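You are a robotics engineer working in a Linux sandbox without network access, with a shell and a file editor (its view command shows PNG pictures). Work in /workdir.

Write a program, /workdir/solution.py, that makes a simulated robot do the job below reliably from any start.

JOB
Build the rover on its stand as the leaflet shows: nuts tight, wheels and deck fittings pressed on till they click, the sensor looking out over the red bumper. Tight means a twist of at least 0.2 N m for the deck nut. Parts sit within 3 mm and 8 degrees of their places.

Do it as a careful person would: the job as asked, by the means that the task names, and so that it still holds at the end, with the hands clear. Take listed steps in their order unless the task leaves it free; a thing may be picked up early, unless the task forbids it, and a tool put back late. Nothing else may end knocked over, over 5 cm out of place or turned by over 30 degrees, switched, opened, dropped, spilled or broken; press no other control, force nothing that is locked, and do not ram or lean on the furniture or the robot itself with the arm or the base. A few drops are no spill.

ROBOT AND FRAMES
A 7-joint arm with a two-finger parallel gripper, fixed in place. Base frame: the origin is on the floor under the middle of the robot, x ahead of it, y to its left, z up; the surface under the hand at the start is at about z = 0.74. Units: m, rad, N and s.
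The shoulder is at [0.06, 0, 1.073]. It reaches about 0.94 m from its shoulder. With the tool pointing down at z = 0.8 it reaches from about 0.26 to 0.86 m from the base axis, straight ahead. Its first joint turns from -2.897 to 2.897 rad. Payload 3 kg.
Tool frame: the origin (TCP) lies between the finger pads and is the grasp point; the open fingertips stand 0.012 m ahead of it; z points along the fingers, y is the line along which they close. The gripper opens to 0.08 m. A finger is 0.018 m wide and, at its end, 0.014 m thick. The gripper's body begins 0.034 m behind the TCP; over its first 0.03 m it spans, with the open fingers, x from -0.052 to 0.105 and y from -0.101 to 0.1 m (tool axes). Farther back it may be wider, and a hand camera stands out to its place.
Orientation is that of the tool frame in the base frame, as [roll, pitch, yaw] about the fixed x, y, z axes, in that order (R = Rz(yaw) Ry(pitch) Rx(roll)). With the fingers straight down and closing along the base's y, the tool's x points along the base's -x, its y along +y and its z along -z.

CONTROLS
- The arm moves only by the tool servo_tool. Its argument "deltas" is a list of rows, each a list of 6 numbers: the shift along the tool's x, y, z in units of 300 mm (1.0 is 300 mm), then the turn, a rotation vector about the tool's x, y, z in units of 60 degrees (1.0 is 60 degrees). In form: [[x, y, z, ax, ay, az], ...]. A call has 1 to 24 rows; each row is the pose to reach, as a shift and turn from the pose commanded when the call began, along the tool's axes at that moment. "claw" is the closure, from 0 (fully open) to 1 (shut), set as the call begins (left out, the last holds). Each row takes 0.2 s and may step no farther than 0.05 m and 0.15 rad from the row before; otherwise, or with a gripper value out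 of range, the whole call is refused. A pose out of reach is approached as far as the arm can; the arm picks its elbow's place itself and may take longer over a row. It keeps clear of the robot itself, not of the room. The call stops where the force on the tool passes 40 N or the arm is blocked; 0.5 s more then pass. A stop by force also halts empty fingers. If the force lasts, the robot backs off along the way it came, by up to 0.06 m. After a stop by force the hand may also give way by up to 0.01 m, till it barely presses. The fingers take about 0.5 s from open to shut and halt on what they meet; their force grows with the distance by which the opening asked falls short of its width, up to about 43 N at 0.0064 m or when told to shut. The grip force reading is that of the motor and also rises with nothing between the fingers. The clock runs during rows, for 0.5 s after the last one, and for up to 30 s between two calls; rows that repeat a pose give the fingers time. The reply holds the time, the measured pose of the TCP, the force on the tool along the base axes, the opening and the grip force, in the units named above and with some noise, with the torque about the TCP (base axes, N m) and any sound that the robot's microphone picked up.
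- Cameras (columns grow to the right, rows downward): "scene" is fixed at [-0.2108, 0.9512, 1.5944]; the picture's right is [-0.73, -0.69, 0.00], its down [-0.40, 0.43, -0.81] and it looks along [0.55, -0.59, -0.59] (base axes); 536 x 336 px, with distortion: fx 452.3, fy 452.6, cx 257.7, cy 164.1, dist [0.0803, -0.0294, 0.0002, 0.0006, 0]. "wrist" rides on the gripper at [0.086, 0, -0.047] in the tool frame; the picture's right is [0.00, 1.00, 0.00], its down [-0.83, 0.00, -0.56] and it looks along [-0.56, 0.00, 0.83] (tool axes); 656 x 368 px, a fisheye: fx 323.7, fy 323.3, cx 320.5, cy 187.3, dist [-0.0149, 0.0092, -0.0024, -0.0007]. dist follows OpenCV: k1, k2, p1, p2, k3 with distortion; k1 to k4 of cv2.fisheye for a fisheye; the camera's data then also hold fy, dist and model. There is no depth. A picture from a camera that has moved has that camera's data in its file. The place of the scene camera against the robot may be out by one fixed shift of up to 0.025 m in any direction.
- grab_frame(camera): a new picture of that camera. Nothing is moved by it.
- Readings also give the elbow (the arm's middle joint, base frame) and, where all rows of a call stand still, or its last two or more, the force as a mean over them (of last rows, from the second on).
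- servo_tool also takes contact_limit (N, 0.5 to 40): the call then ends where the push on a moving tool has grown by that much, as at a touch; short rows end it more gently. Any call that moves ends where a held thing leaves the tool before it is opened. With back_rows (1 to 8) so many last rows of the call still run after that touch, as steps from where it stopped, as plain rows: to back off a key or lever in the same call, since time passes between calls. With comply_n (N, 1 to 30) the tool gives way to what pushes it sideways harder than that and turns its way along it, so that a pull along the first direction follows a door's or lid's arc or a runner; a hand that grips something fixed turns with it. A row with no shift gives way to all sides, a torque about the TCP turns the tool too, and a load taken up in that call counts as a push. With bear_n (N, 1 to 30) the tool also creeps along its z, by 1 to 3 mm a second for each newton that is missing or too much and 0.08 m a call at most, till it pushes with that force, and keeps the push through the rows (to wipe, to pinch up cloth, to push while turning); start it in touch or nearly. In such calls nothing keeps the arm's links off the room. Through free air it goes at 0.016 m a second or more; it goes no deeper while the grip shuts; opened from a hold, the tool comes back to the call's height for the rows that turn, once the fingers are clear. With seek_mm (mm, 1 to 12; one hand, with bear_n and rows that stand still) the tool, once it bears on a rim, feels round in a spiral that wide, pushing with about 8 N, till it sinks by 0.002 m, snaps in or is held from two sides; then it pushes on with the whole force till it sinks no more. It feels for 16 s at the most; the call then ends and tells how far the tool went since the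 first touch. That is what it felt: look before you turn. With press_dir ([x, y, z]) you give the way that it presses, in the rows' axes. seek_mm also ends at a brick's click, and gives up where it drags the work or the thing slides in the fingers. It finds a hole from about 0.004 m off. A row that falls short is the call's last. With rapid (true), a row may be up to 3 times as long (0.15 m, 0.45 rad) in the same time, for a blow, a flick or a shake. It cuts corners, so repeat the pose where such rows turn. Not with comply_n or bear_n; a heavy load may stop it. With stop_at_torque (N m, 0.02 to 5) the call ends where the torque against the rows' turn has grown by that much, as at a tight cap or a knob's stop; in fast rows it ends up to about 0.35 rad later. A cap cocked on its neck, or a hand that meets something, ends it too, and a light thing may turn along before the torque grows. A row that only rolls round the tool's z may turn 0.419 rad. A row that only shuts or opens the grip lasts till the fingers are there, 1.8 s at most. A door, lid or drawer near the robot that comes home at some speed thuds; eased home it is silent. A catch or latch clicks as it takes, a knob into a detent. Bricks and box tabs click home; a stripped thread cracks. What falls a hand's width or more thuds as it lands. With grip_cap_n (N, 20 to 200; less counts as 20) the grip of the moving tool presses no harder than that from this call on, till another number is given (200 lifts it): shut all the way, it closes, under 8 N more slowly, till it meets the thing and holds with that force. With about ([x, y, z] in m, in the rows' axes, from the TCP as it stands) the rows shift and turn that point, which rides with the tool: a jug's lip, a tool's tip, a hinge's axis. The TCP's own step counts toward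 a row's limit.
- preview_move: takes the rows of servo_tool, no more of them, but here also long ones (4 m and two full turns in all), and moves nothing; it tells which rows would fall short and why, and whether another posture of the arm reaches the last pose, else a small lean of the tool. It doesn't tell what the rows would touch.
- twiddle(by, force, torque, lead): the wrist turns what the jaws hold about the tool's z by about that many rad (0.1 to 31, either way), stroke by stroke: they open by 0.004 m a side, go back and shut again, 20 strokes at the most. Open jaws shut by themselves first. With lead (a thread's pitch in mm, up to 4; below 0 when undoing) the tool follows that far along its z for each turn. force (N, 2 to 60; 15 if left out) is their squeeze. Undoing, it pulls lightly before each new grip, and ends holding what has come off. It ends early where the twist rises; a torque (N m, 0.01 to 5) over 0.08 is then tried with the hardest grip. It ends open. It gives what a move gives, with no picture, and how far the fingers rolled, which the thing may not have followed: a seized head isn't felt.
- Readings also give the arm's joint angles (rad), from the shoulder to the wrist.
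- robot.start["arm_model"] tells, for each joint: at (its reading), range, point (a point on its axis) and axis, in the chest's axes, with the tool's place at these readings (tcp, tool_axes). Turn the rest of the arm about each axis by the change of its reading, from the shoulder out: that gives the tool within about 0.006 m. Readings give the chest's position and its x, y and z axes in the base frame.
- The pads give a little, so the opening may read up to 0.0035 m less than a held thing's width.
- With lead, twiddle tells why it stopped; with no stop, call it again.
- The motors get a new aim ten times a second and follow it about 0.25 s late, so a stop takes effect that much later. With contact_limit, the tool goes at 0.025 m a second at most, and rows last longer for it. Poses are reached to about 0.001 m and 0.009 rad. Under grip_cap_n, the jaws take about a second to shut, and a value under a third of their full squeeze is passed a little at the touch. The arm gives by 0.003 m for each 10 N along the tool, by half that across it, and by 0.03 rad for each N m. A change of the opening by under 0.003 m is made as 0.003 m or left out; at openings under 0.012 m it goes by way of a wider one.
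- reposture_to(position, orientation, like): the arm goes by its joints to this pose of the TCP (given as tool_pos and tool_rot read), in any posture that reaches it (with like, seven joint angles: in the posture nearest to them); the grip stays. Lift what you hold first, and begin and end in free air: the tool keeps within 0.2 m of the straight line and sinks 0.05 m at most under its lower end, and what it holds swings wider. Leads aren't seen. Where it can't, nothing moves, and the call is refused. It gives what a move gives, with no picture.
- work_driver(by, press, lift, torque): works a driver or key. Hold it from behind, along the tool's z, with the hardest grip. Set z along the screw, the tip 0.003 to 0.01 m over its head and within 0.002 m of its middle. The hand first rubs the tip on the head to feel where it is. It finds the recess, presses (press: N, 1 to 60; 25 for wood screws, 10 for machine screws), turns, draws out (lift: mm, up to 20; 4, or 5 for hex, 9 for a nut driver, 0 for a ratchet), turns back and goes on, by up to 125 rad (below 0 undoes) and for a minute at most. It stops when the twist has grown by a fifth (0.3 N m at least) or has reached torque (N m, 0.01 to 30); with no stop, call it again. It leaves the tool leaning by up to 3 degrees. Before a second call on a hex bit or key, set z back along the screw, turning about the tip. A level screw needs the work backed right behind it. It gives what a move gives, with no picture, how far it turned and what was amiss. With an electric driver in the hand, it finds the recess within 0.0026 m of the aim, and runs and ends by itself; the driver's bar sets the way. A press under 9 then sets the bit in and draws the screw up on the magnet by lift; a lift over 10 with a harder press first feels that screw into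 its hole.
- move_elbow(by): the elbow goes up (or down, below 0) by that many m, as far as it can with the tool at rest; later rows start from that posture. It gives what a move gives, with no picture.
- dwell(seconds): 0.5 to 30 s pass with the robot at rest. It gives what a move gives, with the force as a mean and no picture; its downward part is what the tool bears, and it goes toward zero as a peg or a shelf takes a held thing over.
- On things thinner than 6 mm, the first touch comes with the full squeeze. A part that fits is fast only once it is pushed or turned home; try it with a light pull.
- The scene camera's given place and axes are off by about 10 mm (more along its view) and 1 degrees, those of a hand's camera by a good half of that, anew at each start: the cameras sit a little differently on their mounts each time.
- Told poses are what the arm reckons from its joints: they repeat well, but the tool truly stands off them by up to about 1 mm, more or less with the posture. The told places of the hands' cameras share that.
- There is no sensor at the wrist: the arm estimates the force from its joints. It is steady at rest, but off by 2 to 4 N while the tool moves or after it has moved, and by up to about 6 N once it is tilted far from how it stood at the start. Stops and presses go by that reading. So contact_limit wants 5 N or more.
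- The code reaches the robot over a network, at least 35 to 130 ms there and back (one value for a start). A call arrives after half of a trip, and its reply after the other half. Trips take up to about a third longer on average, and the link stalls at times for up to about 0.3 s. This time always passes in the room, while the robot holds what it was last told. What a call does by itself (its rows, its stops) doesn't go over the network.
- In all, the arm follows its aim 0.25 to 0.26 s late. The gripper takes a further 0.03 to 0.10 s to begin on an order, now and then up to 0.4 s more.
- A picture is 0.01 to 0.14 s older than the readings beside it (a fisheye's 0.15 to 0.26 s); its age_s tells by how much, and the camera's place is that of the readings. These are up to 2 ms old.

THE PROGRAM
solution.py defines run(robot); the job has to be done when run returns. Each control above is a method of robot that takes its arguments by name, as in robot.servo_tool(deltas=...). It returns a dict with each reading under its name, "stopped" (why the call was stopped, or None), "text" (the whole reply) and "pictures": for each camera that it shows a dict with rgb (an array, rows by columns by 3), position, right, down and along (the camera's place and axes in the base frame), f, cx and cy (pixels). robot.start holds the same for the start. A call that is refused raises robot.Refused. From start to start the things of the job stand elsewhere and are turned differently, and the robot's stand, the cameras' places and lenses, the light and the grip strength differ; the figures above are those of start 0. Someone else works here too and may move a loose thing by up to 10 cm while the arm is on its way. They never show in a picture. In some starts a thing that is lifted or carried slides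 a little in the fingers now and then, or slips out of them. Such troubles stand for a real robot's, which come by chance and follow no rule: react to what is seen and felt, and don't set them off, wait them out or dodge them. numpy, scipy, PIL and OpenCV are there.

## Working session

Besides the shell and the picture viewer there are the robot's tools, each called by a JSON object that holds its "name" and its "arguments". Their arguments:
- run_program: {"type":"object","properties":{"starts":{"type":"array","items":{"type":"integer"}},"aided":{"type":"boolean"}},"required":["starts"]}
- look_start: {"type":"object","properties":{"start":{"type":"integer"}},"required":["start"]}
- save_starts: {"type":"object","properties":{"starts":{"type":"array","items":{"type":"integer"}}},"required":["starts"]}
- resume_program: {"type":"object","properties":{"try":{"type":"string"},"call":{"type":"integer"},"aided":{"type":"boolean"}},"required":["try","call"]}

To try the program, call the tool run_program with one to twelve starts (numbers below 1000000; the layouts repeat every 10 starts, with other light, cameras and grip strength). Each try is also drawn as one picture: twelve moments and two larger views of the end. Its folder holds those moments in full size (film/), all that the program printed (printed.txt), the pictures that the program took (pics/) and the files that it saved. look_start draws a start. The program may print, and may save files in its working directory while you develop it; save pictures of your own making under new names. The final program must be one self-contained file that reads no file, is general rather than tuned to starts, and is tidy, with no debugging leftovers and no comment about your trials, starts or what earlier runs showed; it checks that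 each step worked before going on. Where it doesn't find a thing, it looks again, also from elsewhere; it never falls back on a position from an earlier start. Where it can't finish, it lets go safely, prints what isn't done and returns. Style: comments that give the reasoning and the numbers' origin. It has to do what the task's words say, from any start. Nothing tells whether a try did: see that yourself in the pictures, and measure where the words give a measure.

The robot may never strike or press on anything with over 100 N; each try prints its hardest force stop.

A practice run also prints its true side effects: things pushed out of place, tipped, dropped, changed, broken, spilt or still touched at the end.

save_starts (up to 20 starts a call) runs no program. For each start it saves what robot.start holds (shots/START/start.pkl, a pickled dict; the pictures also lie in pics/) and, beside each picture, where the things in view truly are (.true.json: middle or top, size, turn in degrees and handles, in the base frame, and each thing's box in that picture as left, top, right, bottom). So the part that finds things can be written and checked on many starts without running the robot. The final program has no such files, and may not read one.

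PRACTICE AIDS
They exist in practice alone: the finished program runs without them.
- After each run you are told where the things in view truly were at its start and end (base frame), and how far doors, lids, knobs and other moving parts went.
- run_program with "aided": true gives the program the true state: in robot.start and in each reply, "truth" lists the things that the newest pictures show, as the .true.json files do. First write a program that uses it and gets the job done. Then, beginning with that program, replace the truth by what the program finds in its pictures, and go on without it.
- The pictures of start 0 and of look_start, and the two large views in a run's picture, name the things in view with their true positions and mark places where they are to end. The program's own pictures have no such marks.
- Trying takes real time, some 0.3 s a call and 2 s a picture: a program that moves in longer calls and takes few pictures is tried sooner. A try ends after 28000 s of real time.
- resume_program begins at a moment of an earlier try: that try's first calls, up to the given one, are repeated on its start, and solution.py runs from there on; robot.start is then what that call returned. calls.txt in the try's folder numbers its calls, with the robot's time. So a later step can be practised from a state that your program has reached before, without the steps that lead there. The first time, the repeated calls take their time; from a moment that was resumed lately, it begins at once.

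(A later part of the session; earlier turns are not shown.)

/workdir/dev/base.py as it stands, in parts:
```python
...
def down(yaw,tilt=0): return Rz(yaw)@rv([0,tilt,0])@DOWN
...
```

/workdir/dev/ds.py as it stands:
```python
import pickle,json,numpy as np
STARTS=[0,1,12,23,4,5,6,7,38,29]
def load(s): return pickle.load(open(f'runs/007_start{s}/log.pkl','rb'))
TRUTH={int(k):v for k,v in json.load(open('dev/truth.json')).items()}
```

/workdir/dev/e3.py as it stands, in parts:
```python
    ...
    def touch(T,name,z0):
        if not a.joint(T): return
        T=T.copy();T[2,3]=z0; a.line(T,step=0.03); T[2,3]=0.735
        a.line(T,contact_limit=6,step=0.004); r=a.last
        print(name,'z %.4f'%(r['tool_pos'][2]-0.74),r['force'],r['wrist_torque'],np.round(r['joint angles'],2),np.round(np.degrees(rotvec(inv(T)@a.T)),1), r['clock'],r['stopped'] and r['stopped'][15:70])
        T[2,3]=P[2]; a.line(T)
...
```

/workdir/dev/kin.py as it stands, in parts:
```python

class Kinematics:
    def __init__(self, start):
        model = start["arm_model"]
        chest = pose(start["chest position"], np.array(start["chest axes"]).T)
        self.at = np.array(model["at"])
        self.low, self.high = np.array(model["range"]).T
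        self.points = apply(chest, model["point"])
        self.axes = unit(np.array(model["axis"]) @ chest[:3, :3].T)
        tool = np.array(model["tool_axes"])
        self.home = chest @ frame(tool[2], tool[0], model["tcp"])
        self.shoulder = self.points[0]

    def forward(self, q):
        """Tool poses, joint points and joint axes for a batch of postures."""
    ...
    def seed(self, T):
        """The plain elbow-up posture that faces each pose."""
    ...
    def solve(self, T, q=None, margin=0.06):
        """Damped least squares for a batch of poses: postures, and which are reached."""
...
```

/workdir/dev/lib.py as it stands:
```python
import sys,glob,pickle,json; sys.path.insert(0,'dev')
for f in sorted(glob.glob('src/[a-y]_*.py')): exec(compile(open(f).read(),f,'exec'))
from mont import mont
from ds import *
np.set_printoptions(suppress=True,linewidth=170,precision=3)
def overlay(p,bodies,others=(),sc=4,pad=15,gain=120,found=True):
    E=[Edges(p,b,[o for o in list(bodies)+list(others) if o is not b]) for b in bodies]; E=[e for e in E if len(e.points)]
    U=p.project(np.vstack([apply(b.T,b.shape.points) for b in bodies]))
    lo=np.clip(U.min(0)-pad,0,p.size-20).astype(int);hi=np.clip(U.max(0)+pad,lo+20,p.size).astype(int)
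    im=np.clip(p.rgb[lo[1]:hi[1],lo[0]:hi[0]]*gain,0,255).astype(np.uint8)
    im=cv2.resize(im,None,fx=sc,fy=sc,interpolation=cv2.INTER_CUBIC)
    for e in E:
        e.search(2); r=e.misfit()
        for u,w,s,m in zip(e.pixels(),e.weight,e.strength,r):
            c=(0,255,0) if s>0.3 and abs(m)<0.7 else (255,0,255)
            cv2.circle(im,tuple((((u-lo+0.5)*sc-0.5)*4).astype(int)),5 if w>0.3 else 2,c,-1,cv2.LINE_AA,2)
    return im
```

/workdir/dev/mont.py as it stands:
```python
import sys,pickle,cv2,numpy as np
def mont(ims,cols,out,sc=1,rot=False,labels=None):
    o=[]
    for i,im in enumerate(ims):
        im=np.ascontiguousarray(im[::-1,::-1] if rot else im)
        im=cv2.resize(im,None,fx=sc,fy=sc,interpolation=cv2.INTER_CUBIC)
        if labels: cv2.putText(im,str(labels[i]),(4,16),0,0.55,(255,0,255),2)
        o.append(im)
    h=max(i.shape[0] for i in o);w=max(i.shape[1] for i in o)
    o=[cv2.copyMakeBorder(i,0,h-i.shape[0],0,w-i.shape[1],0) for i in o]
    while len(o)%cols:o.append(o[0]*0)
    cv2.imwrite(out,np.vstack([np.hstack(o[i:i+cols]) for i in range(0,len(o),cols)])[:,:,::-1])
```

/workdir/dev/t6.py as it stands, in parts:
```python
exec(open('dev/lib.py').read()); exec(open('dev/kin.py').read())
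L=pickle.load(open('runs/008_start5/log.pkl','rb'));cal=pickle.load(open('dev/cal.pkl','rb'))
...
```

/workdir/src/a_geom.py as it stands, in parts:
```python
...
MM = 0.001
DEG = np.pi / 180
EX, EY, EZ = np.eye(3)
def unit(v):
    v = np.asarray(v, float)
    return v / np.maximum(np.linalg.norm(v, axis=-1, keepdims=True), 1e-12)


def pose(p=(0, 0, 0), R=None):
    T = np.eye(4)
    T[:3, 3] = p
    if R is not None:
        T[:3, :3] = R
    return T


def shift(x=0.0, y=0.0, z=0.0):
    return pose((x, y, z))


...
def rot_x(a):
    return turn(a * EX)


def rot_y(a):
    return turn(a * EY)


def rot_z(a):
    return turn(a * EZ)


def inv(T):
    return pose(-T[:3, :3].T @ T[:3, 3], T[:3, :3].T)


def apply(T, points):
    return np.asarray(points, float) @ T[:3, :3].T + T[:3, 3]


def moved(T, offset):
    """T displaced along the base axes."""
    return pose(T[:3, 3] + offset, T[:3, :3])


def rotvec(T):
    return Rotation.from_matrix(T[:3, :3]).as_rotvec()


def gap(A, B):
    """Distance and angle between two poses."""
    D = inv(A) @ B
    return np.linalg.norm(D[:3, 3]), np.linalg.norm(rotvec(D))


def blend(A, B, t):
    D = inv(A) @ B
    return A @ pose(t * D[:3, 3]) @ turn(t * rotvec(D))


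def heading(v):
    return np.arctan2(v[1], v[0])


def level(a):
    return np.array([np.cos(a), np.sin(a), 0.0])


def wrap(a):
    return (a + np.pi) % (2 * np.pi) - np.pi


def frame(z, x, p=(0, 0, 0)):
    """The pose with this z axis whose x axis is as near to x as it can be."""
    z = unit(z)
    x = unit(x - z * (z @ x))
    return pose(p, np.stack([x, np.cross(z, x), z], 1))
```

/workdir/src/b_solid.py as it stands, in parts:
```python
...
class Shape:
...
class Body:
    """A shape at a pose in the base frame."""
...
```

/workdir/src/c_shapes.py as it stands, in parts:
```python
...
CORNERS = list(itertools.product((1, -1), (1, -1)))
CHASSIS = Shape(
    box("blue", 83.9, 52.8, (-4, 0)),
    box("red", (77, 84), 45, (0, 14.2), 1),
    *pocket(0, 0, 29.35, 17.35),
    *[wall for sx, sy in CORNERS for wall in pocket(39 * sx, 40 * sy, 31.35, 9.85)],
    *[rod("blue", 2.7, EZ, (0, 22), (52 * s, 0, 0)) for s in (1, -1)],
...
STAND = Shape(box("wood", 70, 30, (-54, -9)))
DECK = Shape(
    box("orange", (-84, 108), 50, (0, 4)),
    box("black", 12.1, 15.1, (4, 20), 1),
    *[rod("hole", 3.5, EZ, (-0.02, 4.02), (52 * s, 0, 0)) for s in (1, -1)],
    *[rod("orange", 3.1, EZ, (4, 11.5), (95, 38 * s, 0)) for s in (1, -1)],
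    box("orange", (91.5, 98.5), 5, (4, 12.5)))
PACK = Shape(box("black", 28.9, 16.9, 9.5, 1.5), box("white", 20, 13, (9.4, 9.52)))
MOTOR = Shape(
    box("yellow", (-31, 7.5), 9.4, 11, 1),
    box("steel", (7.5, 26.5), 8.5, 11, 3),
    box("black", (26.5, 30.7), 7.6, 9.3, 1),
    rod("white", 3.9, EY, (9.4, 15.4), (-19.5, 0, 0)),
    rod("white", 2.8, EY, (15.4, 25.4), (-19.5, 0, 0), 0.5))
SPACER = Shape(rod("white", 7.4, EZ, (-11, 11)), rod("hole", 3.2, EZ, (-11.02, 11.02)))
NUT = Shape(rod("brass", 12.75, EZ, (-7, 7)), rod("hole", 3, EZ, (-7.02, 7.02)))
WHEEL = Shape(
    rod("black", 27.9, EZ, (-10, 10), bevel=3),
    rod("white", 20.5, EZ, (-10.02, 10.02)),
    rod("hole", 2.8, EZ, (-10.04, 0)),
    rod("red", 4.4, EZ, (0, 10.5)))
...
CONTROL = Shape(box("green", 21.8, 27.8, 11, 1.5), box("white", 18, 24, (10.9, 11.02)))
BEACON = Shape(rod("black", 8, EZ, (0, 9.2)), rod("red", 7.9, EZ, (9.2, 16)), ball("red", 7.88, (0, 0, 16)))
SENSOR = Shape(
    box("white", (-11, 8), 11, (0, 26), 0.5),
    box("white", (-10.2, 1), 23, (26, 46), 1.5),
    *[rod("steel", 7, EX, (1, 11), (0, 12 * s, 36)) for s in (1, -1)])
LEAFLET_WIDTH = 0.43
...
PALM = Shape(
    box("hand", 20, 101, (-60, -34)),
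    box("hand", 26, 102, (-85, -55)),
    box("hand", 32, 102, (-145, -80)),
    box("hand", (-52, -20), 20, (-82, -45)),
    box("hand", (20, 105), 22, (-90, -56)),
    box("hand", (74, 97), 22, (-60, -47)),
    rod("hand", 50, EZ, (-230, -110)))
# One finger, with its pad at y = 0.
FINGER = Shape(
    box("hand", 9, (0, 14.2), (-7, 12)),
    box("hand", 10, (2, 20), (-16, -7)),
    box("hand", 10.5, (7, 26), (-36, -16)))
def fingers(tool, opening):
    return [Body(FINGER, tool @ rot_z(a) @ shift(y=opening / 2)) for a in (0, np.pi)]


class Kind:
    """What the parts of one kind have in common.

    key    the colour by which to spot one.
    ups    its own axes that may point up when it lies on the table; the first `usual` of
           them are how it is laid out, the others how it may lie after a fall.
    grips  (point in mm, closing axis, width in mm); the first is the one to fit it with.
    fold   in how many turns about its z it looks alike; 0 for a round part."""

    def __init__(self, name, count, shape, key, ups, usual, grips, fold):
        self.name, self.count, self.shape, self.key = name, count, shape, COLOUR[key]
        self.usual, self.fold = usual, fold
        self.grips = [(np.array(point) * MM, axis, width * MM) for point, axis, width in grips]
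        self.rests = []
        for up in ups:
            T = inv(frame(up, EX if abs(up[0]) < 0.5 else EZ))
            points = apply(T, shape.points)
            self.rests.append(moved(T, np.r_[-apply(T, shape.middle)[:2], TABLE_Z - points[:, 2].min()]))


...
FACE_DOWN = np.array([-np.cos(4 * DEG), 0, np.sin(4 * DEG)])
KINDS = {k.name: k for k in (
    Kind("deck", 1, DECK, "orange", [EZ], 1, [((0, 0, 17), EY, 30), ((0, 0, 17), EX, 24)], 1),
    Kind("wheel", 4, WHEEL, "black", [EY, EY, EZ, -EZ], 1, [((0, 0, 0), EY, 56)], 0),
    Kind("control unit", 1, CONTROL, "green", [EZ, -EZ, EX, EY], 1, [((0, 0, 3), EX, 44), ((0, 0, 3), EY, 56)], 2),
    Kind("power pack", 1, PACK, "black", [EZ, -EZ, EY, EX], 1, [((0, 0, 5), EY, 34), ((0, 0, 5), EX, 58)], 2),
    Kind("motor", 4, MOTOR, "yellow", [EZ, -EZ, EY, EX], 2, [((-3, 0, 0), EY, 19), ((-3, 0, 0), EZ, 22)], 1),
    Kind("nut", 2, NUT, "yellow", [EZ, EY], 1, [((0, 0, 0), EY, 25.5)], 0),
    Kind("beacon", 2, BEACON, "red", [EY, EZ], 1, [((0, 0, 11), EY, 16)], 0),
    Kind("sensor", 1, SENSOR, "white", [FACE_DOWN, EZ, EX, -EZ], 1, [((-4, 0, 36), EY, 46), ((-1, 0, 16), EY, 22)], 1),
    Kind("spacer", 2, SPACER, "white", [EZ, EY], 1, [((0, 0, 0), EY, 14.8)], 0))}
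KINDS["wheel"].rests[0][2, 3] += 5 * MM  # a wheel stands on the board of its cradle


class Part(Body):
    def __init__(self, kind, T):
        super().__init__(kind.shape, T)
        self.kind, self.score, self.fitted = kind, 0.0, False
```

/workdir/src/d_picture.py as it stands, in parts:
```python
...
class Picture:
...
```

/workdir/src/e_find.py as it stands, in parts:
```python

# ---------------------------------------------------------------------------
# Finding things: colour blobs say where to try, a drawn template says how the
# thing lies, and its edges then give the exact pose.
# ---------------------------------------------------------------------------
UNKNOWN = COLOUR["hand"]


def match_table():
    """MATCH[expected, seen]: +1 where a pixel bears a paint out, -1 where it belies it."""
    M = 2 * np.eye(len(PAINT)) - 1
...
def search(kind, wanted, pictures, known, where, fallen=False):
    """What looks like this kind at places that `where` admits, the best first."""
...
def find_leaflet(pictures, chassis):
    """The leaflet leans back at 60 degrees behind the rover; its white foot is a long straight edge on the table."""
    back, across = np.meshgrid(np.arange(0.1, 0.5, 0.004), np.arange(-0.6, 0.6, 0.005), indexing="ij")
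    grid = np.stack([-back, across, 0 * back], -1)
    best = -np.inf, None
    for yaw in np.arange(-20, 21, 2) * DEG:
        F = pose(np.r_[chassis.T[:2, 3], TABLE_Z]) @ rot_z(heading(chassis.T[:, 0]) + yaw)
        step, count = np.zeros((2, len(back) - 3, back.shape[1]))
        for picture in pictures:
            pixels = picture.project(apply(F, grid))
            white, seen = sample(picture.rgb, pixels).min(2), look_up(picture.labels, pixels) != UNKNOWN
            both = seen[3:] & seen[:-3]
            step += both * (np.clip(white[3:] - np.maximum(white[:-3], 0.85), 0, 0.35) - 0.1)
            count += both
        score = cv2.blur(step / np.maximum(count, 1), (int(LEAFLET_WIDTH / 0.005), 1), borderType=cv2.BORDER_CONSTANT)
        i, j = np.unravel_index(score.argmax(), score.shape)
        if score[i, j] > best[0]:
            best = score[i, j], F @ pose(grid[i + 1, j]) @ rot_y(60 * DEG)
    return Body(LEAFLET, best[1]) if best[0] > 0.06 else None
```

View /workdir/v/a.png

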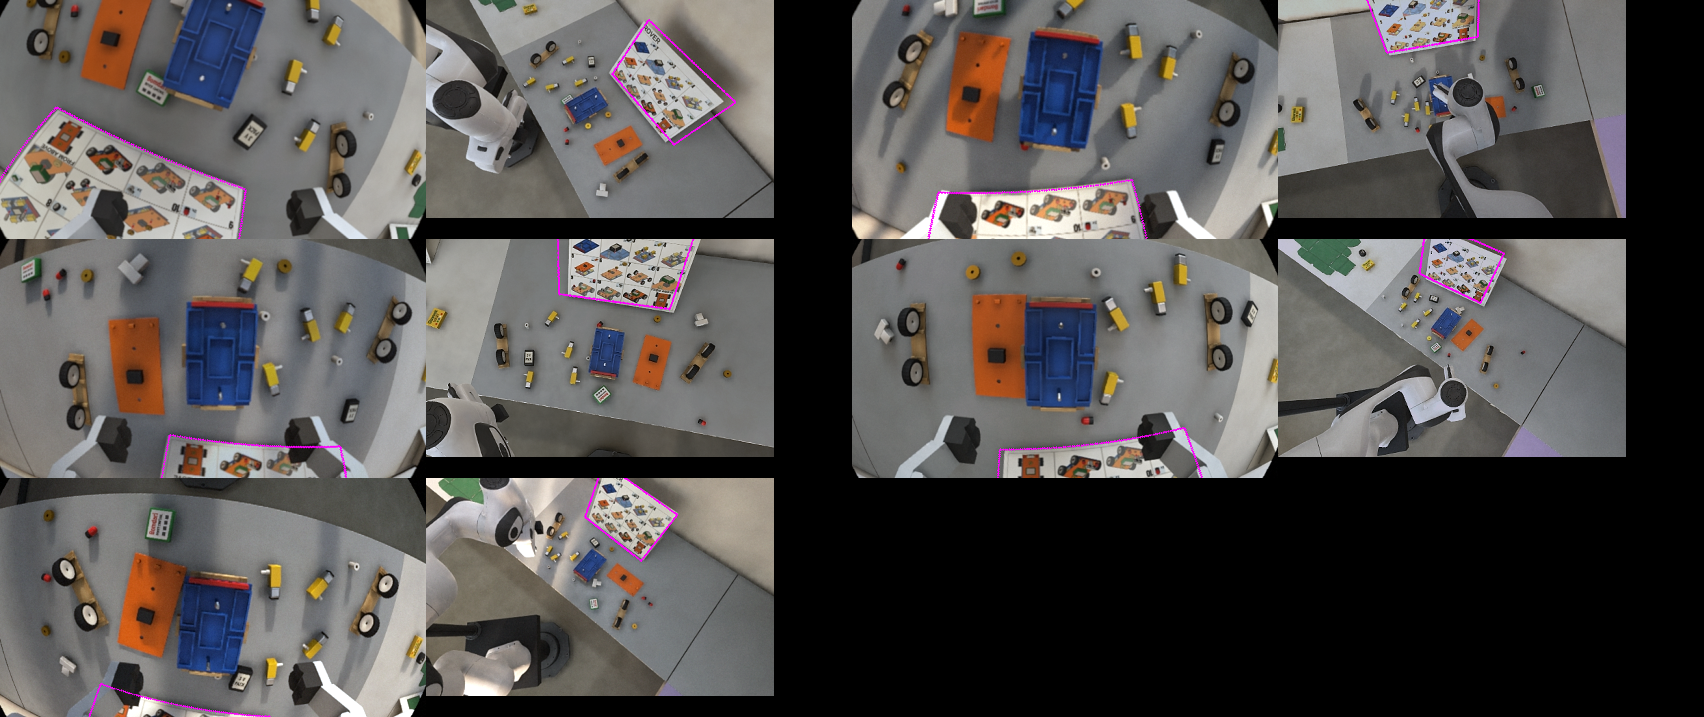

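```bash
cd /workdir && python3 - <<'EOF'
s=open('src/e_find.py').read()
s=s.replace("np.arange(-20, 21, 2)","np.arange(-26, 27, 2)")
open('src/e_find.py','w').write(s)
s=open('src/c_shapes.py').read()
s=s.replace('''    box("white", (-11, 8), 11, (0, 26), 0.5),
    box("white", (-10.2, 1), 23, (26, 46), 1.5),
    *[rod("steel", 7, EX, (1, 11), (0, 12 * s, 36)) for s in (1, -1)])''','''    box("white", 10, 11, (0, 26), 0.5),
    box("white", (-9.2, 2), 23, (26, 46), 1.5),
    *[rod("steel", 7, EX, (2, 12), (0, 12 * s, 36)) for s in (1, -1)])''')
s=s.replace('''    box("hand", (20, 105), 22, (-90, -56)),
    box("hand", (74, 97), 22, (-60, -47)),
    rod("hand", 50, EZ, (-230, -110)))''','''    box("hand", (20, 105), 22, (-90, -58)),
    box("hand", (72, 97), 22, (-60, -52)),
    box("hand", (72, 88), 22, (-52, -45)),
    box("hand", 48, 48, (-230, -110)))''')
a=s.index('KINDS = {'); b=s.index('KINDS["wheel"]')
s=s[:a]+'''KINDS = {k.name: k for k in (
    Kind("deck", 1, DECK, "orange", [EZ], 1, [((0, 0, 18), EY, 30), ((0, 0, 18), EX, 24)], 1),
    Kind("wheel", 4, WHEEL, "black", [EY, EY, EZ, -EZ], 1, [((0, 0, 0), EY, 56)], 0),
    Kind("control unit", 1, CONTROL, "green", [EZ, -EZ, EX, EY], 1, [((0, 0, 0), EX, 44), ((0, 0, 0), EY, 56)], 2),
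    Kind("power pack", 1, PACK, "black", [EZ, -EZ, EY, EX], 1, [((0, 0, 0), EY, 34), ((0, 0, 0), EX, 58)], 2),
    Kind("motor", 4, MOTOR, "yellow", [EZ, -EZ, EY, EX], 2,
         [((-4, 0, 0), EY, 19), ((-4, 0, 0), EZ, 22), ((0, 0, 0), EX, 62)], 1),
    Kind("nut", 2, NUT, "yellow", [EZ, EY], 1, [((0, 0, 0), EY, 25.5)], 0),
    Kind("beacon", 2, BEACON, "red", [EY, EZ], 1, [((0, 0, 14), EY, 16), ((0, 0, 18), EY, 16)], 0),
    Kind("sensor", 1, SENSOR, "white", [FACE_DOWN, EZ, EX, -EZ], 1, [((-2, 0, 36), EY, 46), ((0, 0, 12), EY, 22)], 1),
    Kind("spacer", 2, SPACER, "white", [EZ, EY], 1, [((0, 0, 0), EY, 14.8), ((0, 0, 6), EY, 14.8)], 0))}
'''+s[b:]
s=s.replace("(point in mm, closing axis, width in mm); the first is the one to fit it with.","(point in mm, closing axis, width in mm), the best first.")
s=s.replace('''

class Part(Body):''','''ROVER = Kind("chassis", 1, CHASSIS, "blue", [EZ], 1, [], 1)
ROVER.rests[0][2, 3] += 45 * MM  # the stand's pedestal


class Part(Body):''')
open('src/c_shapes.py','w').write(s)
k=open('dev/kin.py').read()
k=k[:k.index('CAM0 =')].rstrip()+'\n'
k=k.replace("class Kinematics:\n",'class Kinematics:\n    """The arm\'s own model, to tell beforehand what it can reach and along which way."""\n\n')
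open('src/f_arm.py','w').write('''

# ---------------------------------------------------------------------------
# The arm
# ---------------------------------------------------------------------------
class Trouble(Exception):
    """A step did not go as planned; the caller makes things safe and tries again."""

'''+k+'''

FAR = 0.02  # clearances beyond this are not told apart
HAND_BOXES = np.array([np.r_[s.T[:3, 3], s.half] for s in PALM.solids + FINGER.solids])


class Room:
    """Everything that the hand has to keep off."""

    def __init__(self, bodies, leaflet):
        self.leaflet = leaflet
        self.clouds = [(b.middle, b.shape.radius, apply(b.T, b.shape.points)) for b in bodies + [leaflet] if b]

    def points(self, middle, radius, lowest):
        clouds = [p for m, r, p in self.clouds if np.linalg.norm(m - middle) < r + radius + FAR]
        points = np.vstack(clouds + [np.zeros((0, 3))])
        return points[points[:, 2] > lowest - FAR]

    @staticmethod
    def boxes(opening):
        middle, half = HAND_BOXES[:, :3].copy(), HAND_BOXES[:, 3:]
        middle[len(PALM.solids):, 1] += opening / 2
        return middle, half

    @classmethod
    def height(cls, tool):
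        """How far the hand's lowest corner is above the table."""
        middle, half = cls.boxes(0.04)
        return (np.abs(middle * [0, 1, 0]) @ -np.abs(tool[2, :3]) + (middle * [1, 0, 1]) @ tool[2, :3]
                - half @ np.abs(tool[2, :3])).min() + tool[2, 3] - TABLE_Z

    def clearance(self, tool, opening):
        """The least distance from the hand to any thing.  The hand is alike on both sides of its y = 0."""
        points = self.points(apply(tool, [0.02, 0, -0.08]), 0.17, TABLE_Z + self.height(tool))
        p = (points - tool[:3, 3]) @ tool[:3, :3]
        p[:, 1] = np.abs(p[:, 1])
        p = p[(p[:, 2] < 0.012 + FAR) & (p[:, 1] < 0.102 + FAR) & (np.abs(p[:, 0] - 0.027) < 0.079 + FAR)]
        middle, half = self.boxes(opening)
        beyond = np.maximum(np.abs(p[:, None] - middle) - half, 0)
        return np.sqrt((beyond ** 2).sum(2).min(initial=FAR ** 2))

    def load_clearance(self, body):
        points = self.points(body.middle, body.shape.radius, apply(body.T, body.shape.points)[:, 2].min())
        points = points[np.linalg.norm(points - body.middle, axis=1) < body.shape.radius + FAR]
        return min(body.distance(points).min(), FAR) if len(points) else FAR

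    def links_clear(self, joints):
        """For a batch of postures: whether wrist and forearm, 65 mm thick about their axes, pass."""
        links = np.stack([joints[:, 6], joints[:, 5], 0.6 * joints[:, 5] + 0.4 * joints[:, 3]], 1)
        clear = links[..., 2].min(1) > TABLE_Z + 0.14
        if self.leaflet:
            clear &= self.leaflet.distance(links).min(1) > 0.08
        return clear


# The wrist camera in the tool frame, as far as choosing viewpoints needs it.
CAMERA = frame([-0.56, 0, 0.83], EY, (0.086, 0, -0.047))
OPEN = 0.08


class Arm:
    def __init__(self, robot):
        self.robot, self.reading = robot, robot.start
        self.kinematics = Kinematics(robot.start)
        self.mount = np.eye(4)
        self.load = None  # the part in the fingers ...
        self.hold = None  # ... and the tool's pose in that part's frame

    @property
    def T(self):
        return pose(self.reading["tool_pos"], Rotation.from_euler("xyz", self.reading["tool_rot"]).as_matrix())

    @property
    def opening(self):
        return self.reading["grip_width"]

    @property
    def force(self):
        return np.array(self.reading["force"])

    def call(self, control, **arguments):
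        try:
            self.reading = getattr(self.robot, control)(**arguments)
        except self.robot.Refused as refusal:
            raise Trouble(f"{control} was refused: {refusal}")
        if self.load:
            self.load.T = self.T @ inv(self.hold)
        return self.reading

    def rows(self, poses, **options):
        """Pass through these poses.  Returns whether the arm went all the way.

        A call's rows count from the pose last commanded, for which the measured one stands in."""
        origin = self.T
        for i in range(0, len(poses), 20):
            steps = [inv(origin) @ T for T in poses[i:i + 20]]
            deltas = [[float(v) for v in np.r_[D[:3, 3] / 0.3, rotvec(D) / (60 * DEG)]] for D in steps]
            reply = self.call("servo_tool", deltas=deltas, **options)
            if reply["stopped"] or "out of reach" in reply["text"]:
                return False
            origin = origin @ steps[-1]
        return True

    def line(self, T, step=0.02, **options):
        distance, angle = gap(self.T, T)
        n = int(max(distance / step, angle / 0.1)) + 1
        return self.rows([blend(self.T, T, k / n) for k in range(1, n + 1)], **options)

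    def grip(self, opening):
        self.rows([self.T], claw=float(np.clip(1 - opening / OPEN, 0, 1)))

    def picture(self):
        time.sleep(0.7)  # the arm settles, and the picture is up to 0.26 s old
        data = self.robot.grab_frame(camera="wrist")["pictures"]["wrist"]
        return Picture(data, self.mount, fingers(self.T, self.opening))

    def reaches(self, poses, room):
        q, good = self.kinematics.solve(poses)
        return good & room.links_clear(self.kinematics.forward(q)[1])

    def way(self, goal, height, room):
        """Poses along a sweep of the joints to the goal, by way of the given height; None if it has none."""
        start, kinematics = self.T, self.kinematics
        ends, good = kinematics.solve([start, goal], [self.reading["joint angles"], kinematics.seed(goal[None])[0]])
        stops = [ends[0]]
        for T, q in zip((start, goal), ends):
            # At full stretch the tool can rise only by coming nearer.
            inward = -level(heading(T[:3, 3]))
            above = [moved(T, max(height - T[2, 3], 0) * (EZ + k * inward)) for k in (0, 0.3, 0.7, 1.2)]
            solved, reached = kinematics.solve(above, q)
            if not reached.any():
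                return None
            stops.append(solved[reached.argmax()])
        stops.append(ends[1])
        sweep = np.vstack([np.linspace(a, b, int(np.abs(b - a).max() / 0.01) + 2) for a, b in zip(stops, stops[1:])])
        poses, joints, _ = kinematics.forward(sweep)
        if not good[1] or room.links_clear(joints).mean() < room.links_clear(joints[:1]).mean():
            return None
        return list(poses)

    def travel(self, goal, room, opening=None):
        """Go to the goal by the lowest way that keeps clear of things."""
        width = max(self.opening, opening or 0)

        def margin(T):
            clear = min(room.clearance(T, width), room.height(T))
            return min(clear, room.load_clearance(Body(self.load.shape, T @ inv(self.hold)))) if self.load else clear

        start = self.T
        ends = [(T[:3, 3], margin(T)) for T in (start, goal)]

        def safe(T):
            # Near the ends the way may be as narrow as they are.  Elsewhere it passes above the
            # tallest loose thing (a wheel in its cradle, 61 mm), in case one has been moved.
            close = [clear for p, clear in ends if np.linalg.norm(T[:2, 3] - p[:2]) < 0.03]
            hanging = self.load.shape.radius if self.load else 0
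            high = min(room.height(T), T[2, 3] - TABLE_Z - min(hanging, 0.045)) > 0.07
            return margin(T) > 0.7 * min(close + [FAR]) - MM and (bool(close) or high)

        for height in (0, 0.87, 0.92, 0.98, 1.06, 1.12):
            poses = self.way(goal, height, room)
            if poses and all(safe(T) for T in thin(poses, 0.012, 0.06)):
                options = {} if opening is None else {"claw": float(np.clip(1 - opening / OPEN, 0, 1))}
                self.rows(thin([start] + poses + [goal], 0.035, 0.13), **options)
                distance, angle = gap(self.T, goal)
                if self.reading["stopped"] or distance > 0.008 or angle > 0.05:
                    raise Trouble("the arm was stopped on its way")
                if distance > 0.0012 or angle > 0.012:
                    self.line(goal)
                return
        raise Trouble("there is no clear way")


def thin(poses, step, angle):
    """As few of the poses after the first as keep the steps between them this short."""
    kept = [poses[0]]
    for last, T in zip(poses, poses[1:]):
        # The trace of the turn between two poses gives its angle.
        if np.linalg.norm(T[:3, 3] - kept[-1][:3, 3]) > step or \\
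                (T[:3, :3] * kept[-1][:3, :3]).sum() < 1 + 2 * np.cos(angle):
            kept.append(last)
    return kept[1:] + [poses[-1]]
''')
EOF
cat > src/g_plan.py <<'EOF'


# ---------------------------------------------------------------------------
# Planning how to take a part and where to put it
# ---------------------------------------------------------------------------
GAP = 2 * MM      # the least that the hand keeps from anything
HOVER = 0.065     # from this far behind a grasp the camera sees the part in the middle of its picture
RELEASE = 6 * MM  # the fingers let go by opening this much wider than the part


class Seat:
    """Where a part belongs: its pose on the chassis, the way it goes on, and how far that is from the first touch."""

    def __init__(self, name, T, entry, way=-EZ):
        self.kind, self.T, self.entry, self.way = KINDS[name], T, entry * MM, way
        self.part = None


def seats():
    """The leaflet's steps 2 to 10, in its order."""
    def at(x, y, z, R=np.eye(4)):
        return shift(x * MM, y * MM, z * MM) @ R

    # Each motor's shaft points outward, its yellow end toward the nearer end of the chassis.
    motors = [at(39 * sx, 40 * sy, 11, frame(-sx * sy * EZ, -sx * EX)) for sx, sy in CORNERS]
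    return [
        [Seat("power pack", at(0, 0, 9.5), 6)],
        [Seat("motor", T, 6) for T in motors],
        [Seat("spacer", at(52 * s, 0, 11), 40) for s in (1, -1)],
        [Seat("deck", at(0, 0, 22), 18)],
        [Seat("nut", at(52 * s, 0, 33), 14) for s in (1, -1)],
        [Seat("wheel", at(58.5 * sx, 65.4 * sy, 11, frame(sy * EY, EX)), 10, -sy * EY) for sx, sy in CORNERS],
        [Seat("control unit", at(0, 0, 37), 16)],
        [Seat("beacon", at(95, 38 * s, 26), 8) for s in (1, -1)],
        [Seat("sensor", at(95, 0, 26), 9)]]


class Grasp:
    def __init__(self, hold, width, cost):
        self.hold, self.width, self.cost = hold, width, cost  # hold: the tool's pose in the part's frame
        self.opening = self.exit = None


def lean(T):
    """The tool's angle from straight down."""
    return np.arccos(np.clip(-T[2, 2], -1, 1))


def grasps(kind, T, tilts):
    """Ways to hold a part that lies at T, tilted about the closing axis by each of these degrees."""
    found = []
    for rank, (point, axis, width) in enumerate(kind.grips):
        for spin in np.arange(0, 360, 180 if kind.fold else 15) * DEG:
            y = T[:3, :3] @ (np.cos(spin) * axis if kind.fold else level(spin))
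            if abs(y[2]) > 0.55:
                continue
            upright = frame(-EZ + y * y[2], np.cross(EZ, y), apply(T, point))
            for tilt in tilts:
                # The pads reach 12 mm past the TCP, so it may be up to 10.5 mm above the grip's point.
                for rise in (0, 3, 5, 7.5, 9, 10.5):
                    tool = moved(upright @ rot_y(tilt * DEG), rise * MM * EZ)
                    if Room.height(tool) > GAP * (1 - 0.3 * (tilt == 0)):
                        cost = rank + rise / 8 + abs(tilt) / 20 + 6 * abs(y[2])
                        found.append(Grasp(inv(T) @ tool, width, cost))
    return sorted(found, key=lambda g: g.cost)


def alike(kind):
    """The turns that leave a part of this kind as it was."""
    turns = [rot_z(a) for a in np.arange(0, 360, 360 / (kind.fold or 24)) * DEG]
    return turns + [T @ rot_x(np.pi) for T in turns] if kind.name in ("nut", "spacer") else turns


def awkward(tool):
    """A cost for wrist turns away from the middle of the last joint's range."""
    return abs(wrap(heading(tool[:3, 1]) - heading(tool[:3, 3]) - 0.75 * np.pi)) ** 2 / 12


class Planner:
    """Plans for one part, among the bodies that are there besides it."""

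    def __init__(self, arm, kind, bodies, leaflet, chassis, targets, spots):
        self.arm, self.kind, self.chassis, self.targets, self.spots = arm, kind, chassis, targets, spots
        self.room = Room(bodies, leaflet)

    def reachable(self, tools):
        """Which of these poses the arm reaches, and the hover behind each as well."""
        if not len(tools):
            return np.zeros(0, bool)
        tools = np.array(tools)
        return self.arm.reaches(np.vstack([tools, tools @ shift(z=-HOVER)]), self.room).reshape(2, -1).all(0)

    def entry(self, tool, opening):
        """The clearance of the hand as it comes down its own axis to the pose."""
        clear = FAR
        for back in (0, 0.012, 0.03, HOVER):
            clear = min(clear, self.room.clearance(tool @ shift(z=-back), opening))
            if clear < GAP:
                break
        return clear

    def exit(self, T, grasp):
        """A way (two steps) to lift the held part out; None if it is hemmed in."""
        tool = T @ grasp.hold
        back = -tool[:3, 2]
        snug = min(self.room.load_clearance(Body(self.kind.shape, T)), 1.5 * MM) - 0.5 * MM
        for way in (EZ, back, unit(back * [1, 1, 0.3])):
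            path = [3 * MM * EZ + d * way for d in (0, 0.01, 0.022, 0.036, 0.05, HOVER)]
            if all(self.room.clearance(moved(tool, p), grasp.width) > GAP and
                   self.room.load_clearance(Body(self.kind.shape, moved(T, p))) > snug for p in path) and \
                    self.arm.reaches([moved(tool, path[-1])], self.room)[0]:
                return path[0], path[-1]
        return None

    def can_take(self, T, grasp):
        """Whether the hand gets in and out.  Settles how wide it opens and which way it leaves."""
        tool = T @ grasp.hold
        if Room([Body(self.kind.shape, T)], None).clearance(tool, grasp.width + 4 * MM) < 1.2 * MM:
            return False
        for spare, least in ((16, 2 * GAP), (11, 1.5 * GAP), (7, GAP)):
            grasp.opening = min(grasp.width + spare * MM, OPEN)
            if self.entry(tool, grasp.opening) >= least:
                grasp.exit = self.exit(T, grasp)
                return grasp.exit is not None
        return False

    def takes(self, T, options):
        """Those of the grasps that can be made, the roomy ones first among equals."""
        options = [g for g, ok in zip(options, self.reachable([T @ g.hold for g in options])) if ok]
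        room = [self.room.clearance(T @ g.hold, g.width + 11 * MM) for g in options]
        costs = [g.cost + awkward(T @ g.hold) + 3 * max(1 - r / 0.008, 0) for g, r in zip(options, room)]
        for i in np.argsort(costs):
            if room[i] > 0.1 * MM and self.can_take(T, options[i]):
                yield options[i]

    def seatings(self, hold):
        """Seats, with the part's pose there, for which this hold leaves the tool pointing down."""
        limit = (50 if self.kind.name == "wheel" else 3) * DEG
        goals = [(seat, self.chassis @ seat.T @ S) for seat in self.targets for S in alike(self.kind)]
        return [(seat, T) for seat, T in goals if lean(T @ hold) < limit]

    def seating(self, grasp):
        """The best seat for a part held so, and its pose there; None if the hand can't get to any."""
        best = None
        goals = self.seatings(grasp.hold)
        for (seat, T), ok in zip(goals, self.reachable([T @ grasp.hold for _, T in goals])):
            tool, way = T @ grasp.hold, self.chassis[:3, :3] @ seat.way
            cost = 4 * lean(tool) + awkward(tool)
            if ok and (best is None or cost < best[0]):
                start = moved(tool, -way * (seat.entry + 0.012))
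                clear = min(self.entry(tool, grasp.width + RELEASE), self.entry(start, grasp.width))
                cost += 3 * max(1 - clear / 0.006, 0)
                if clear > 0.7 * GAP and (best is None or cost < best[0]):
                    best = cost, seat, T
        return best and best[1:]

    def direct(self, T):
        """A grasp with which the part goes straight to a seat: (grasp, seat, pose there), or None."""
        tilts = (0, 20, -20, 45, -45) if self.kind.name == "wheel" else (0,)
        options = [g for g in grasps(self.kind, T, tilts) if self.seatings(g.hold)]
        for grasp in itertools.islice(self.takes(T, options), 60):
            seating = self.seating(grasp)
            if seating:
                return (grasp, *seating)
        return None

    def turns_needed(self, T):
        """How many quarter turns lie between a part at T and any of its seats."""
        up = T[2, :3]
        nearest = max(up @ (seat.T @ S)[2, :3] for seat in self.targets for S in alike(self.kind))
        return int(round(np.arccos(np.clip(nearest, -1, 1)) / (np.pi / 2)))

    def puts(self, grasp, rest):
        """Poses in which the part, held so, can be set down in that rest at a free spot."""
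        poses = [shift(*spot) @ rot_z(yaw) @ rest for spot in self.spots for yaw in np.arange(0, 360, 30) * DEG]
        tools = [T @ grasp.hold for T in poses]
        # Leaning toward the robot is easy for the arm; leaning away it soon meets a joint's end.
        costs = [i // 12 * 0.3 + awkward(tool) + 2 * max(tool[:2, 2] @ unit(tool[:2, 3]), 0)
                 for i, tool in enumerate(tools)]
        reached = self.reachable(tools)
        for i in np.argsort(costs):
            if reached[i] and self.entry(tools[i], grasp.width + 2 * RELEASE) > 3 * GAP and \
                    self.room.load_clearance(Body(self.kind.shape, poses[i])) > 0.015:
                yield poses[i]

    def staged(self, T, level_move=True):
        """A grasp and a pose on the table that bring the part nearer to being fitted: (grasp, pose), or None."""
        needed = self.turns_needed(T)
        rests = [R @ S for R in self.kind.rests[self.kind.name == "wheel":] for S in alike(self.kind)]
        options = grasps(self.kind, T, np.arange(-60, 61, 5))
        for turns in (needed - 1, needed)[:1 + level_move]:
            choice = [R for R in rests if self.turns_needed(R) == turns and (turns < needed or R[2, :3] @ T[2, :3] > 0.99)]

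            def resting(grasp):
                return [R for R in choice if lean(R @ grasp.hold) < 62 * DEG and Room.height(R @ grasp.hold) > 1.3 * MM]

            fitting = [g for g in options if choice and resting(g)]
            for grasp in itertools.islice(self.takes(T, fitting), 12):
                rest = max(resting(grasp), key=lambda R: min(Room.height(R @ grasp.hold), 3 * MM) - lean(R @ grasp.hold))
                for put in itertools.islice(self.puts(grasp, rest), 8):
                    if self.direct(put) if turns == 0 else turns < needed or self.staged(put, False):
                        return grasp, put
        return None
EOF
cat > dev/t11.py <<'EOF'
exec(open('dev/lib.py').read())
def tool_of(r): return pose(r['tool_pos'], Rotation.from_euler('xyz', r['tool_rot']).as_matrix())
cal=pickle.load(open('dev/cal.pkl','rb'));W={}
for s in STARTS:
    L=load(s);P=[Picture(l[1]['pictures']['wrist'],cal[s][0],fingers(tool_of(l[2]),0.08)) for l in L]
    C=cal[s][1];known=[Body(CHASSIS,C),Body(STAND,C)];lf=find_leaflet(P[:12],known[0]);known.append(lf)
    def where(p):
        q=apply(inv(C),p);return -0.3<q[0]<0.3 and abs(q[1])<0.6
    for k in KINDS.values():
        F=search(k,k.count,P,known,where)[:k.count];known+=F
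        if len(F)<k.count or min(p.score for p in F)<0.4:print(s,k.name,[round(p.score,2) for p in F])
    W[s]=(C,lf.T,[(p.kind.name,p.T) for p in known[3:]])
pickle.dump(W,open('dev/worlds.pkl','wb'))
EOF
export OMP_NUM_THREADS=1; time python3 dev/t11.py
```

```text
12 nut [np.float64(0.49), np.float64(0.35)]
real	2m37.169s
user	2m34.484s
sys	0m5.324s
```

```bash
cd /workdir && cat >> src/g_plan.py <<'EOF'


def free_spots(part, bodies, chassis, table):
    """Roomy places to set the part down: between things that lie on the table, in easy reach, off the rover."""
    grid = np.stack(np.meshgrid(np.arange(-0.3, 0.3, 0.015), np.arange(-0.6, 0.6, 0.015), 0), -1).reshape(-1, 3)
    grid = grid[(np.abs(grid[:, 0] - 0.01) > 0.16) | (np.abs(grid[:, 1]) > 0.15)]
    points = apply(chassis, grid)
    points[:, 2] = TABLE_Z + 0.01
    reach = np.hypot(points[:, 0], points[:, 1])
    inside = np.array([cv2.pointPolygonTest(table, (float(x), float(y)), True) for x, y, _ in points])
    room = np.min([b.distance(points) for b in bodies], 0) - min(part.shape.radius, 0.06)
    merit = np.minimum(room, 0.07) - 0.3 * np.maximum(np.abs(reach - 0.53) - 0.13, 0) \
        - 0.04 * np.linalg.norm(points - part.middle, axis=1)
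    merit[(inside < 0.5 * part.shape.radius) | (room < 0.015) | (reach < 0.33)] = -np.inf
    spots = []
    while len(spots) < 6 and merit.max() > -np.inf:
        spots.append(points[merit.argmax(), :2])
        merit[np.linalg.norm(points[:, :2] - spots[-1], axis=1) < 0.05] = -np.inf
    return spots
EOF
cat > dev/t12.py <<'EOF'
exec(open('dev/lib.py').read())
W=pickle.load(open('dev/worlds.pkl','rb'))
class R: pass
HALF=Shape(box("wood",50,20,(0,5)),*[box("wood",(17*s,23*s),20,(5,10)) for s in(1,-1)])
for s in [int(a) for a in sys.argv[1:]]:
    r=R();r.start=pickle.load(open(f'shots/{s}/start.pkl','rb'));arm=Arm(r)
    C,lf,ps=W[s];lf=Body(LEAFLET,lf);parts=[Part(KINDS[n],T) for n,T in ps]
    fixed=[Body(CHASSIS,C),Body(STAND,C)]+[Body(HALF,pose([*p.T[:2,3],TABLE_Z])@rot_z(heading(p.T[:,2])+np.pi/2)) for p in parts if p.kind.name=='wheel']
    table=cv2.convexHull(np.vstack([apply(b.T,b.shape.points)[:,:2] for b in parts+fixed]).astype(np.float32))
    steps=seats();t0=time.time();print('start',s)
    def planner(p,targets,ghost=[]):
        o=fixed+[q for q in parts if q is not p]+ghost
        return Planner(arm,p.kind,o,lf,C,targets,free_spots(p,o+[lf],C,table))
    def d(T,g):return f'lean {lean(T@g.hold)/DEG:.0f} op+{(g.opening-g.width)*1000:.0f} w{g.width*1000:.0f}'
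    for step in steps:
        while any(not z.part for z in step):
            targets=[z for z in step if not z.part];loose=[p for p in parts if p.kind is step[0].kind and not p.fitted]
            t=time.time()
            for p in loose:
                r=planner(p,targets).direct(p.T)
                if r:
                    g,seat,T=r
                    if lean(p.T@g.hold)>0.1 or g.opening-g.width<0.012 or time.time()-t>3:print('  ',p.kind.name,d(p.T,g),round(time.time()-t,1))
                    p.T=T;p.fitted=True;seat.part=p;break
            else:
                for p in loose:
                    r=planner(p,targets).staged(p.T)
                    if r:
                        g,T=r;print('  ',p.kind.name,'STAGE',apply(inv(C),p.middle)[:2],d(p.T,g),'->',apply(inv(C),T[:3,3])[:2],f'lean {lean(T@g.hold)/DEG:.0f}',round(time.time()-t,1));p.T=T;break
                else:
                    print('  FAIL',step[0].kind.name,[apply(inv(C),p.middle)[:2] for p in loose],round(time.time()-t,1))
                    for p,z in zip(loose,targets):p.T=C@z.T;p.fitted=True;z.part=p
    print('  total',round(time.time()-t0))
EOF
export OMP_NUM_THREADS=1; (timeout 550 python3 -u dev/t12.py 0 1 12 23 4 > /tmp/a.txt 2>&1 &  timeout 550 python3 -u dev/t12.py 5 6 7 38 29 > /tmp/b.txt 2>&1; wait); cat /tmp/a.txt /tmp/b.txt
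```

```text
start 0
  FAIL power pack [array([-0.117, -0.112])] 0.2
  FAIL motor [array([ 0.144, -0.132]), array([ 0.125, -0.205]), array([-0.081, -0.217]), array([ 0.002, -0.154])] 2.0
  FAIL spacer [array([ 0.007, -0.357]), array([ 0.007, -0.065])] 24.7
  FAIL deck [array([-0.026,  0.181])] 0.5
  FAIL nut [array([0.004, 0.436]), array([-0.095,  0.276])] 7.4
  FAIL control unit [array([-0.097,  0.069])] 0.4
  FAIL beacon [array([-0.002,  0.285]), array([ 0.165, -0.058])] 1.8
  FAIL sensor [array([0.058, 0.07 ])] 0.3
  total 45
start 1
  FAIL power pack [array([-0.15 , -0.202])] 0.3
  FAIL motor [array([-0.048, -0.136]), array([ 0.084, -0.171]), array([-0.051, -0.258]), array([ 0.168, -0.263])] 1.4
  FAIL spacer [array([-0.158, -0.33 ]), array([-0.116, -0.108])] 25.2
  FAIL deck [array([-0.032,  0.217])] 0.9
  FAIL nut [array([0.038, 0.078]), array([-0.069,  0.079])] 8.4
  FAIL wheel [array([-0.077,  0.318])] 1.8
  FAIL control unit [array([ 0.055, -0.074])] 0.2
  FAIL beacon [array([0.128, 0.039]), array([0.153, 0.091])] 1.6
  FAIL sensor [array([0.125, 0.335])] 0.4
  total 46
start 12
  FAIL power pack [array([-0.079, -0.371])] 0.3
  FAIL motor [array([-0.036, -0.139]), array([0.153, 0.004]), array([ 0.101, -0.105]), array([ 0.08 , -0.195])] 1.2
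  FAIL spacer [array([-0.125, -0.102]), array([ 0.15 , -0.243])] 21.3
  FAIL deck [array([-0.015,  0.153])] 0.5
  FAIL nut [array([0.208, 0.189]), array([-0.221,  0.354])] 6.5
  FAIL control unit [array([0.135, 0.14 ])] 0.4
  FAIL beacon [array([0.135, 0.336]), array([-0.107,  0.049])] 1.7
  FAIL sensor [array([0.134, 0.228])] 0.2
  total 38
start 23
  FAIL power pack [array([-0.092, -0.1  ])] 0.3
  FAIL motor [array([ 0.009, -0.135]), array([-0.034, -0.219]), array([ 0.075, -0.192]), array([ 0.037, -0.072])] 1.4
  FAIL spacer [array([-0.202, -0.116]), array([-0.12 , -0.005])] 25.5
  FAIL deck [array([0.086, 0.18 ])] 0.5
  FAIL nut [array([ 0.13 , -0.076]), array([-0.155,  0.217])] 8.1
  FAIL wheel [array([-0.025, -0.383])] 1.9
  FAIL control unit [array([0.049, 0.44 ])] 0.4
  FAIL beacon [array([ 0.13 , -0.143]), array([0.111, 0.314])] 2.1
  FAIL sensor [array([-0.063,  0.132])] 0.4
  total 48
start 4
  FAIL power pack [array([-0.134, -0.317])] 0.6
  FAIL motor [array([-0.05 , -0.109]), array([ 0.135, -0.04 ]), array([ 0.053, -0.159]), array([ 0.074, -0.258])] 2.2
  FAIL spacer [array([ 0.065, -0.076]), array([-0.011, -0.241])] 24.1
  FAIL deck [array([-0.041,  0.156])] 0.6
  FAIL nut [array([ 0.157, -0.112]), array([0.144, 0.253])] 7.5
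  FAIL control unit [array([0.182, 0.42 ])] 0.2
  FAIL beacon [array([0.119, 0.367]), array([0.156, 0.324])] 1.6
  FAIL sensor [array([0.148, 0.149])] 0.4
  total 44
start 5
  FAIL power pack [array([ 0.059, -0.281])] 0.4
  FAIL motor [array([ 0.002, -0.147]), array([ 0.096, -0.097]), array([-0.101, -0.225]), array([ 0.14 , -0.269])] 2.0
  FAIL spacer [array([-0.062, -0.317]), array([ 0.027, -0.064])] 22.9
  FAIL deck [array([-0.004,  0.173])] 0.5
  FAIL nut [array([-0.003,  0.442]), array([-0.173,  0.172])] 6.3
  FAIL wheel [array([-0.019, -0.408])] 1.9
  FAIL control unit [array([0.149, 0.007])] 0.4
  FAIL beacon [array([-0.115, -0.044]), array([0.182, 0.366])] 1.7
  FAIL sensor [array([-0.194,  0.33 ])] 0.4
  total 42
start 6
  FAIL power pack [array([ 0.112, -0.46 ])] 0.3
  FAIL motor [array([ 0.103, -0.17 ]), array([-0.07 , -0.101]), array([ 0.17 , -0.235]), array([ 0.067, -0.088])] 1.6
  FAIL spacer [array([ 0.138, -0.057]), array([-0.157, -0.411])] 23.5
  FAIL deck [array([0.004, 0.11 ])] 0.5
  FAIL nut [array([0.142, 0.155]), array([0.162, 0.073])] 7.4
  FAIL control unit [array([-0.234,  0.249])] 0.5
  FAIL beacon [array([-0.138, -0.059]), array([0.184, 0.335])] 1.9
  FAIL sensor [array([0.04 , 0.384])] 0.2
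  total 42
start 7
  FAIL power pack [array([-0.096, -0.168])] 0.3
  FAIL motor [array([-0.006, -0.148]), array([ 0.099, -0.151]), array([ 0.065, -0.3  ]), array([-0.04 , -0.253])] 1.4
  FAIL spacer [array([ 0.16 , -0.219]), array([ 0.081, -0.434])] 20.6
  FAIL deck [array([-0.029,  0.137])] 0.5
  FAIL nut [array([ 0.127, -0.036]), array([0.127, 0.438])] 6.0
  FAIL wheel [array([-0.121, -0.34 ])] 1.7
  FAIL control unit [array([0.149, 0.031])] 0.4
  FAIL beacon [array([0.14 , 0.122]), array([-0.128,  0.459])] 1.7
  FAIL sensor [array([-0.131,  0.013])] 0.5
  total 38
start 38
  FAIL power pack [array([-0.127, -0.078])] 0.4
  FAIL motor [array([ 0.093, -0.209]), array([-0.104, -0.148]), array([-0.027, -0.223]), array([ 0.085, -0.095])] 1.3
  FAIL spacer [array([ 0.147, -0.277]), array([-0.116, -0.028])] 21.2
  FAIL deck [array([0.006, 0.122])] 0.8
  FAIL nut [array([-0.087,  0.392]), array([0.181, 0.37 ])] 8.5
   wheel lean 0 op+16 w56 3.2
  FAIL control unit [array([0.162, 0.109])] 0.5
  FAIL beacon [array([0.044, 0.371]), array([0.145, 0.248])] 1.8
  FAIL sensor [array([-0.175,  0.336])] 0.4
  total 43
start 29
  FAIL power pack [array([-0.138, -0.078])] 0.3
  FAIL motor [array([ 0.075, -0.189]), array([-0.001, -0.121]), array([ 0.076, -0.26 ]), array([-0.051, -0.245])] 1.7
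  FAIL spacer [array([ 0.146, -0.184]), array([ 0.115, -0.025])] 26.0
  FAIL deck [array([-0.071,  0.196])] 0.9
  FAIL nut [array([0.106, 0.387]), array([-0.168,  0.026])] 6.7
   wheel lean 0 op+16 w56 3.6
  FAIL wheel [array([-0.12 , -0.342])] 1.9
  FAIL control unit [array([0.149, 0.148])] 0.5
  FAIL beacon [array([-0.043,  0.387]), array([-0.049,  0.34 ])] 1.8
  FAIL sensor [array([0.049, 0.089])] 0.2
  total 49
```

```bash
cd /workdir && cat > /tmp/q.py <<'EOF'
exec(open('dev/lib.py').read())
st=pickle.load(open('shots/0/start.pkl','rb'));k=Kinematics(st)
T,p,a=k.forward(k.at[None]);print(apply(inv(T[0]),p[0]),a[0]@T[0,:3,:3])
g=grasps(KINDS['power pack'],KINDS['power pack'].rests[0],(0,));print([(x.hold[:3,3],x.cost) for x in g][:3]); print(g[0].hold)
EOF
python3 /tmp/q.py
```

```text
[[ 0.416 -0.033  0.024]
 [ 0.416 -0.033  0.024]
 [ 0.544 -0.041 -0.264]
 [ 0.469 -0.035 -0.298]
 [ 0.088 -0.006 -0.207]
 [ 0.088 -0.006 -0.207]
 [-0.     0.    -0.1  ]] [[ 0.     0.    -1.   ]
 [ 0.064  0.998  0.   ]
 [ 0.406 -0.026 -0.913]
 [ 0.077  0.997  0.006]
 [-0.9    0.067  0.431]
 [ 0.074  0.997  0.   ]
 [-0.     0.     1.   ]]
[(array([0.   , 0.   , 0.005]), np.float64(0.625)), (array([0.   , 0.   , 0.005]), np.float64(0.625)), (array([0.   , 0.   , 0.007]), np.float64(0.9375))]
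[[-1.     0.     0.     0.   ]
 [ 0.     1.     0.     0.   ]
 [ 0.     0.    -1.     0.005]
 [ 0.     0.     0.     1.   ]]
```

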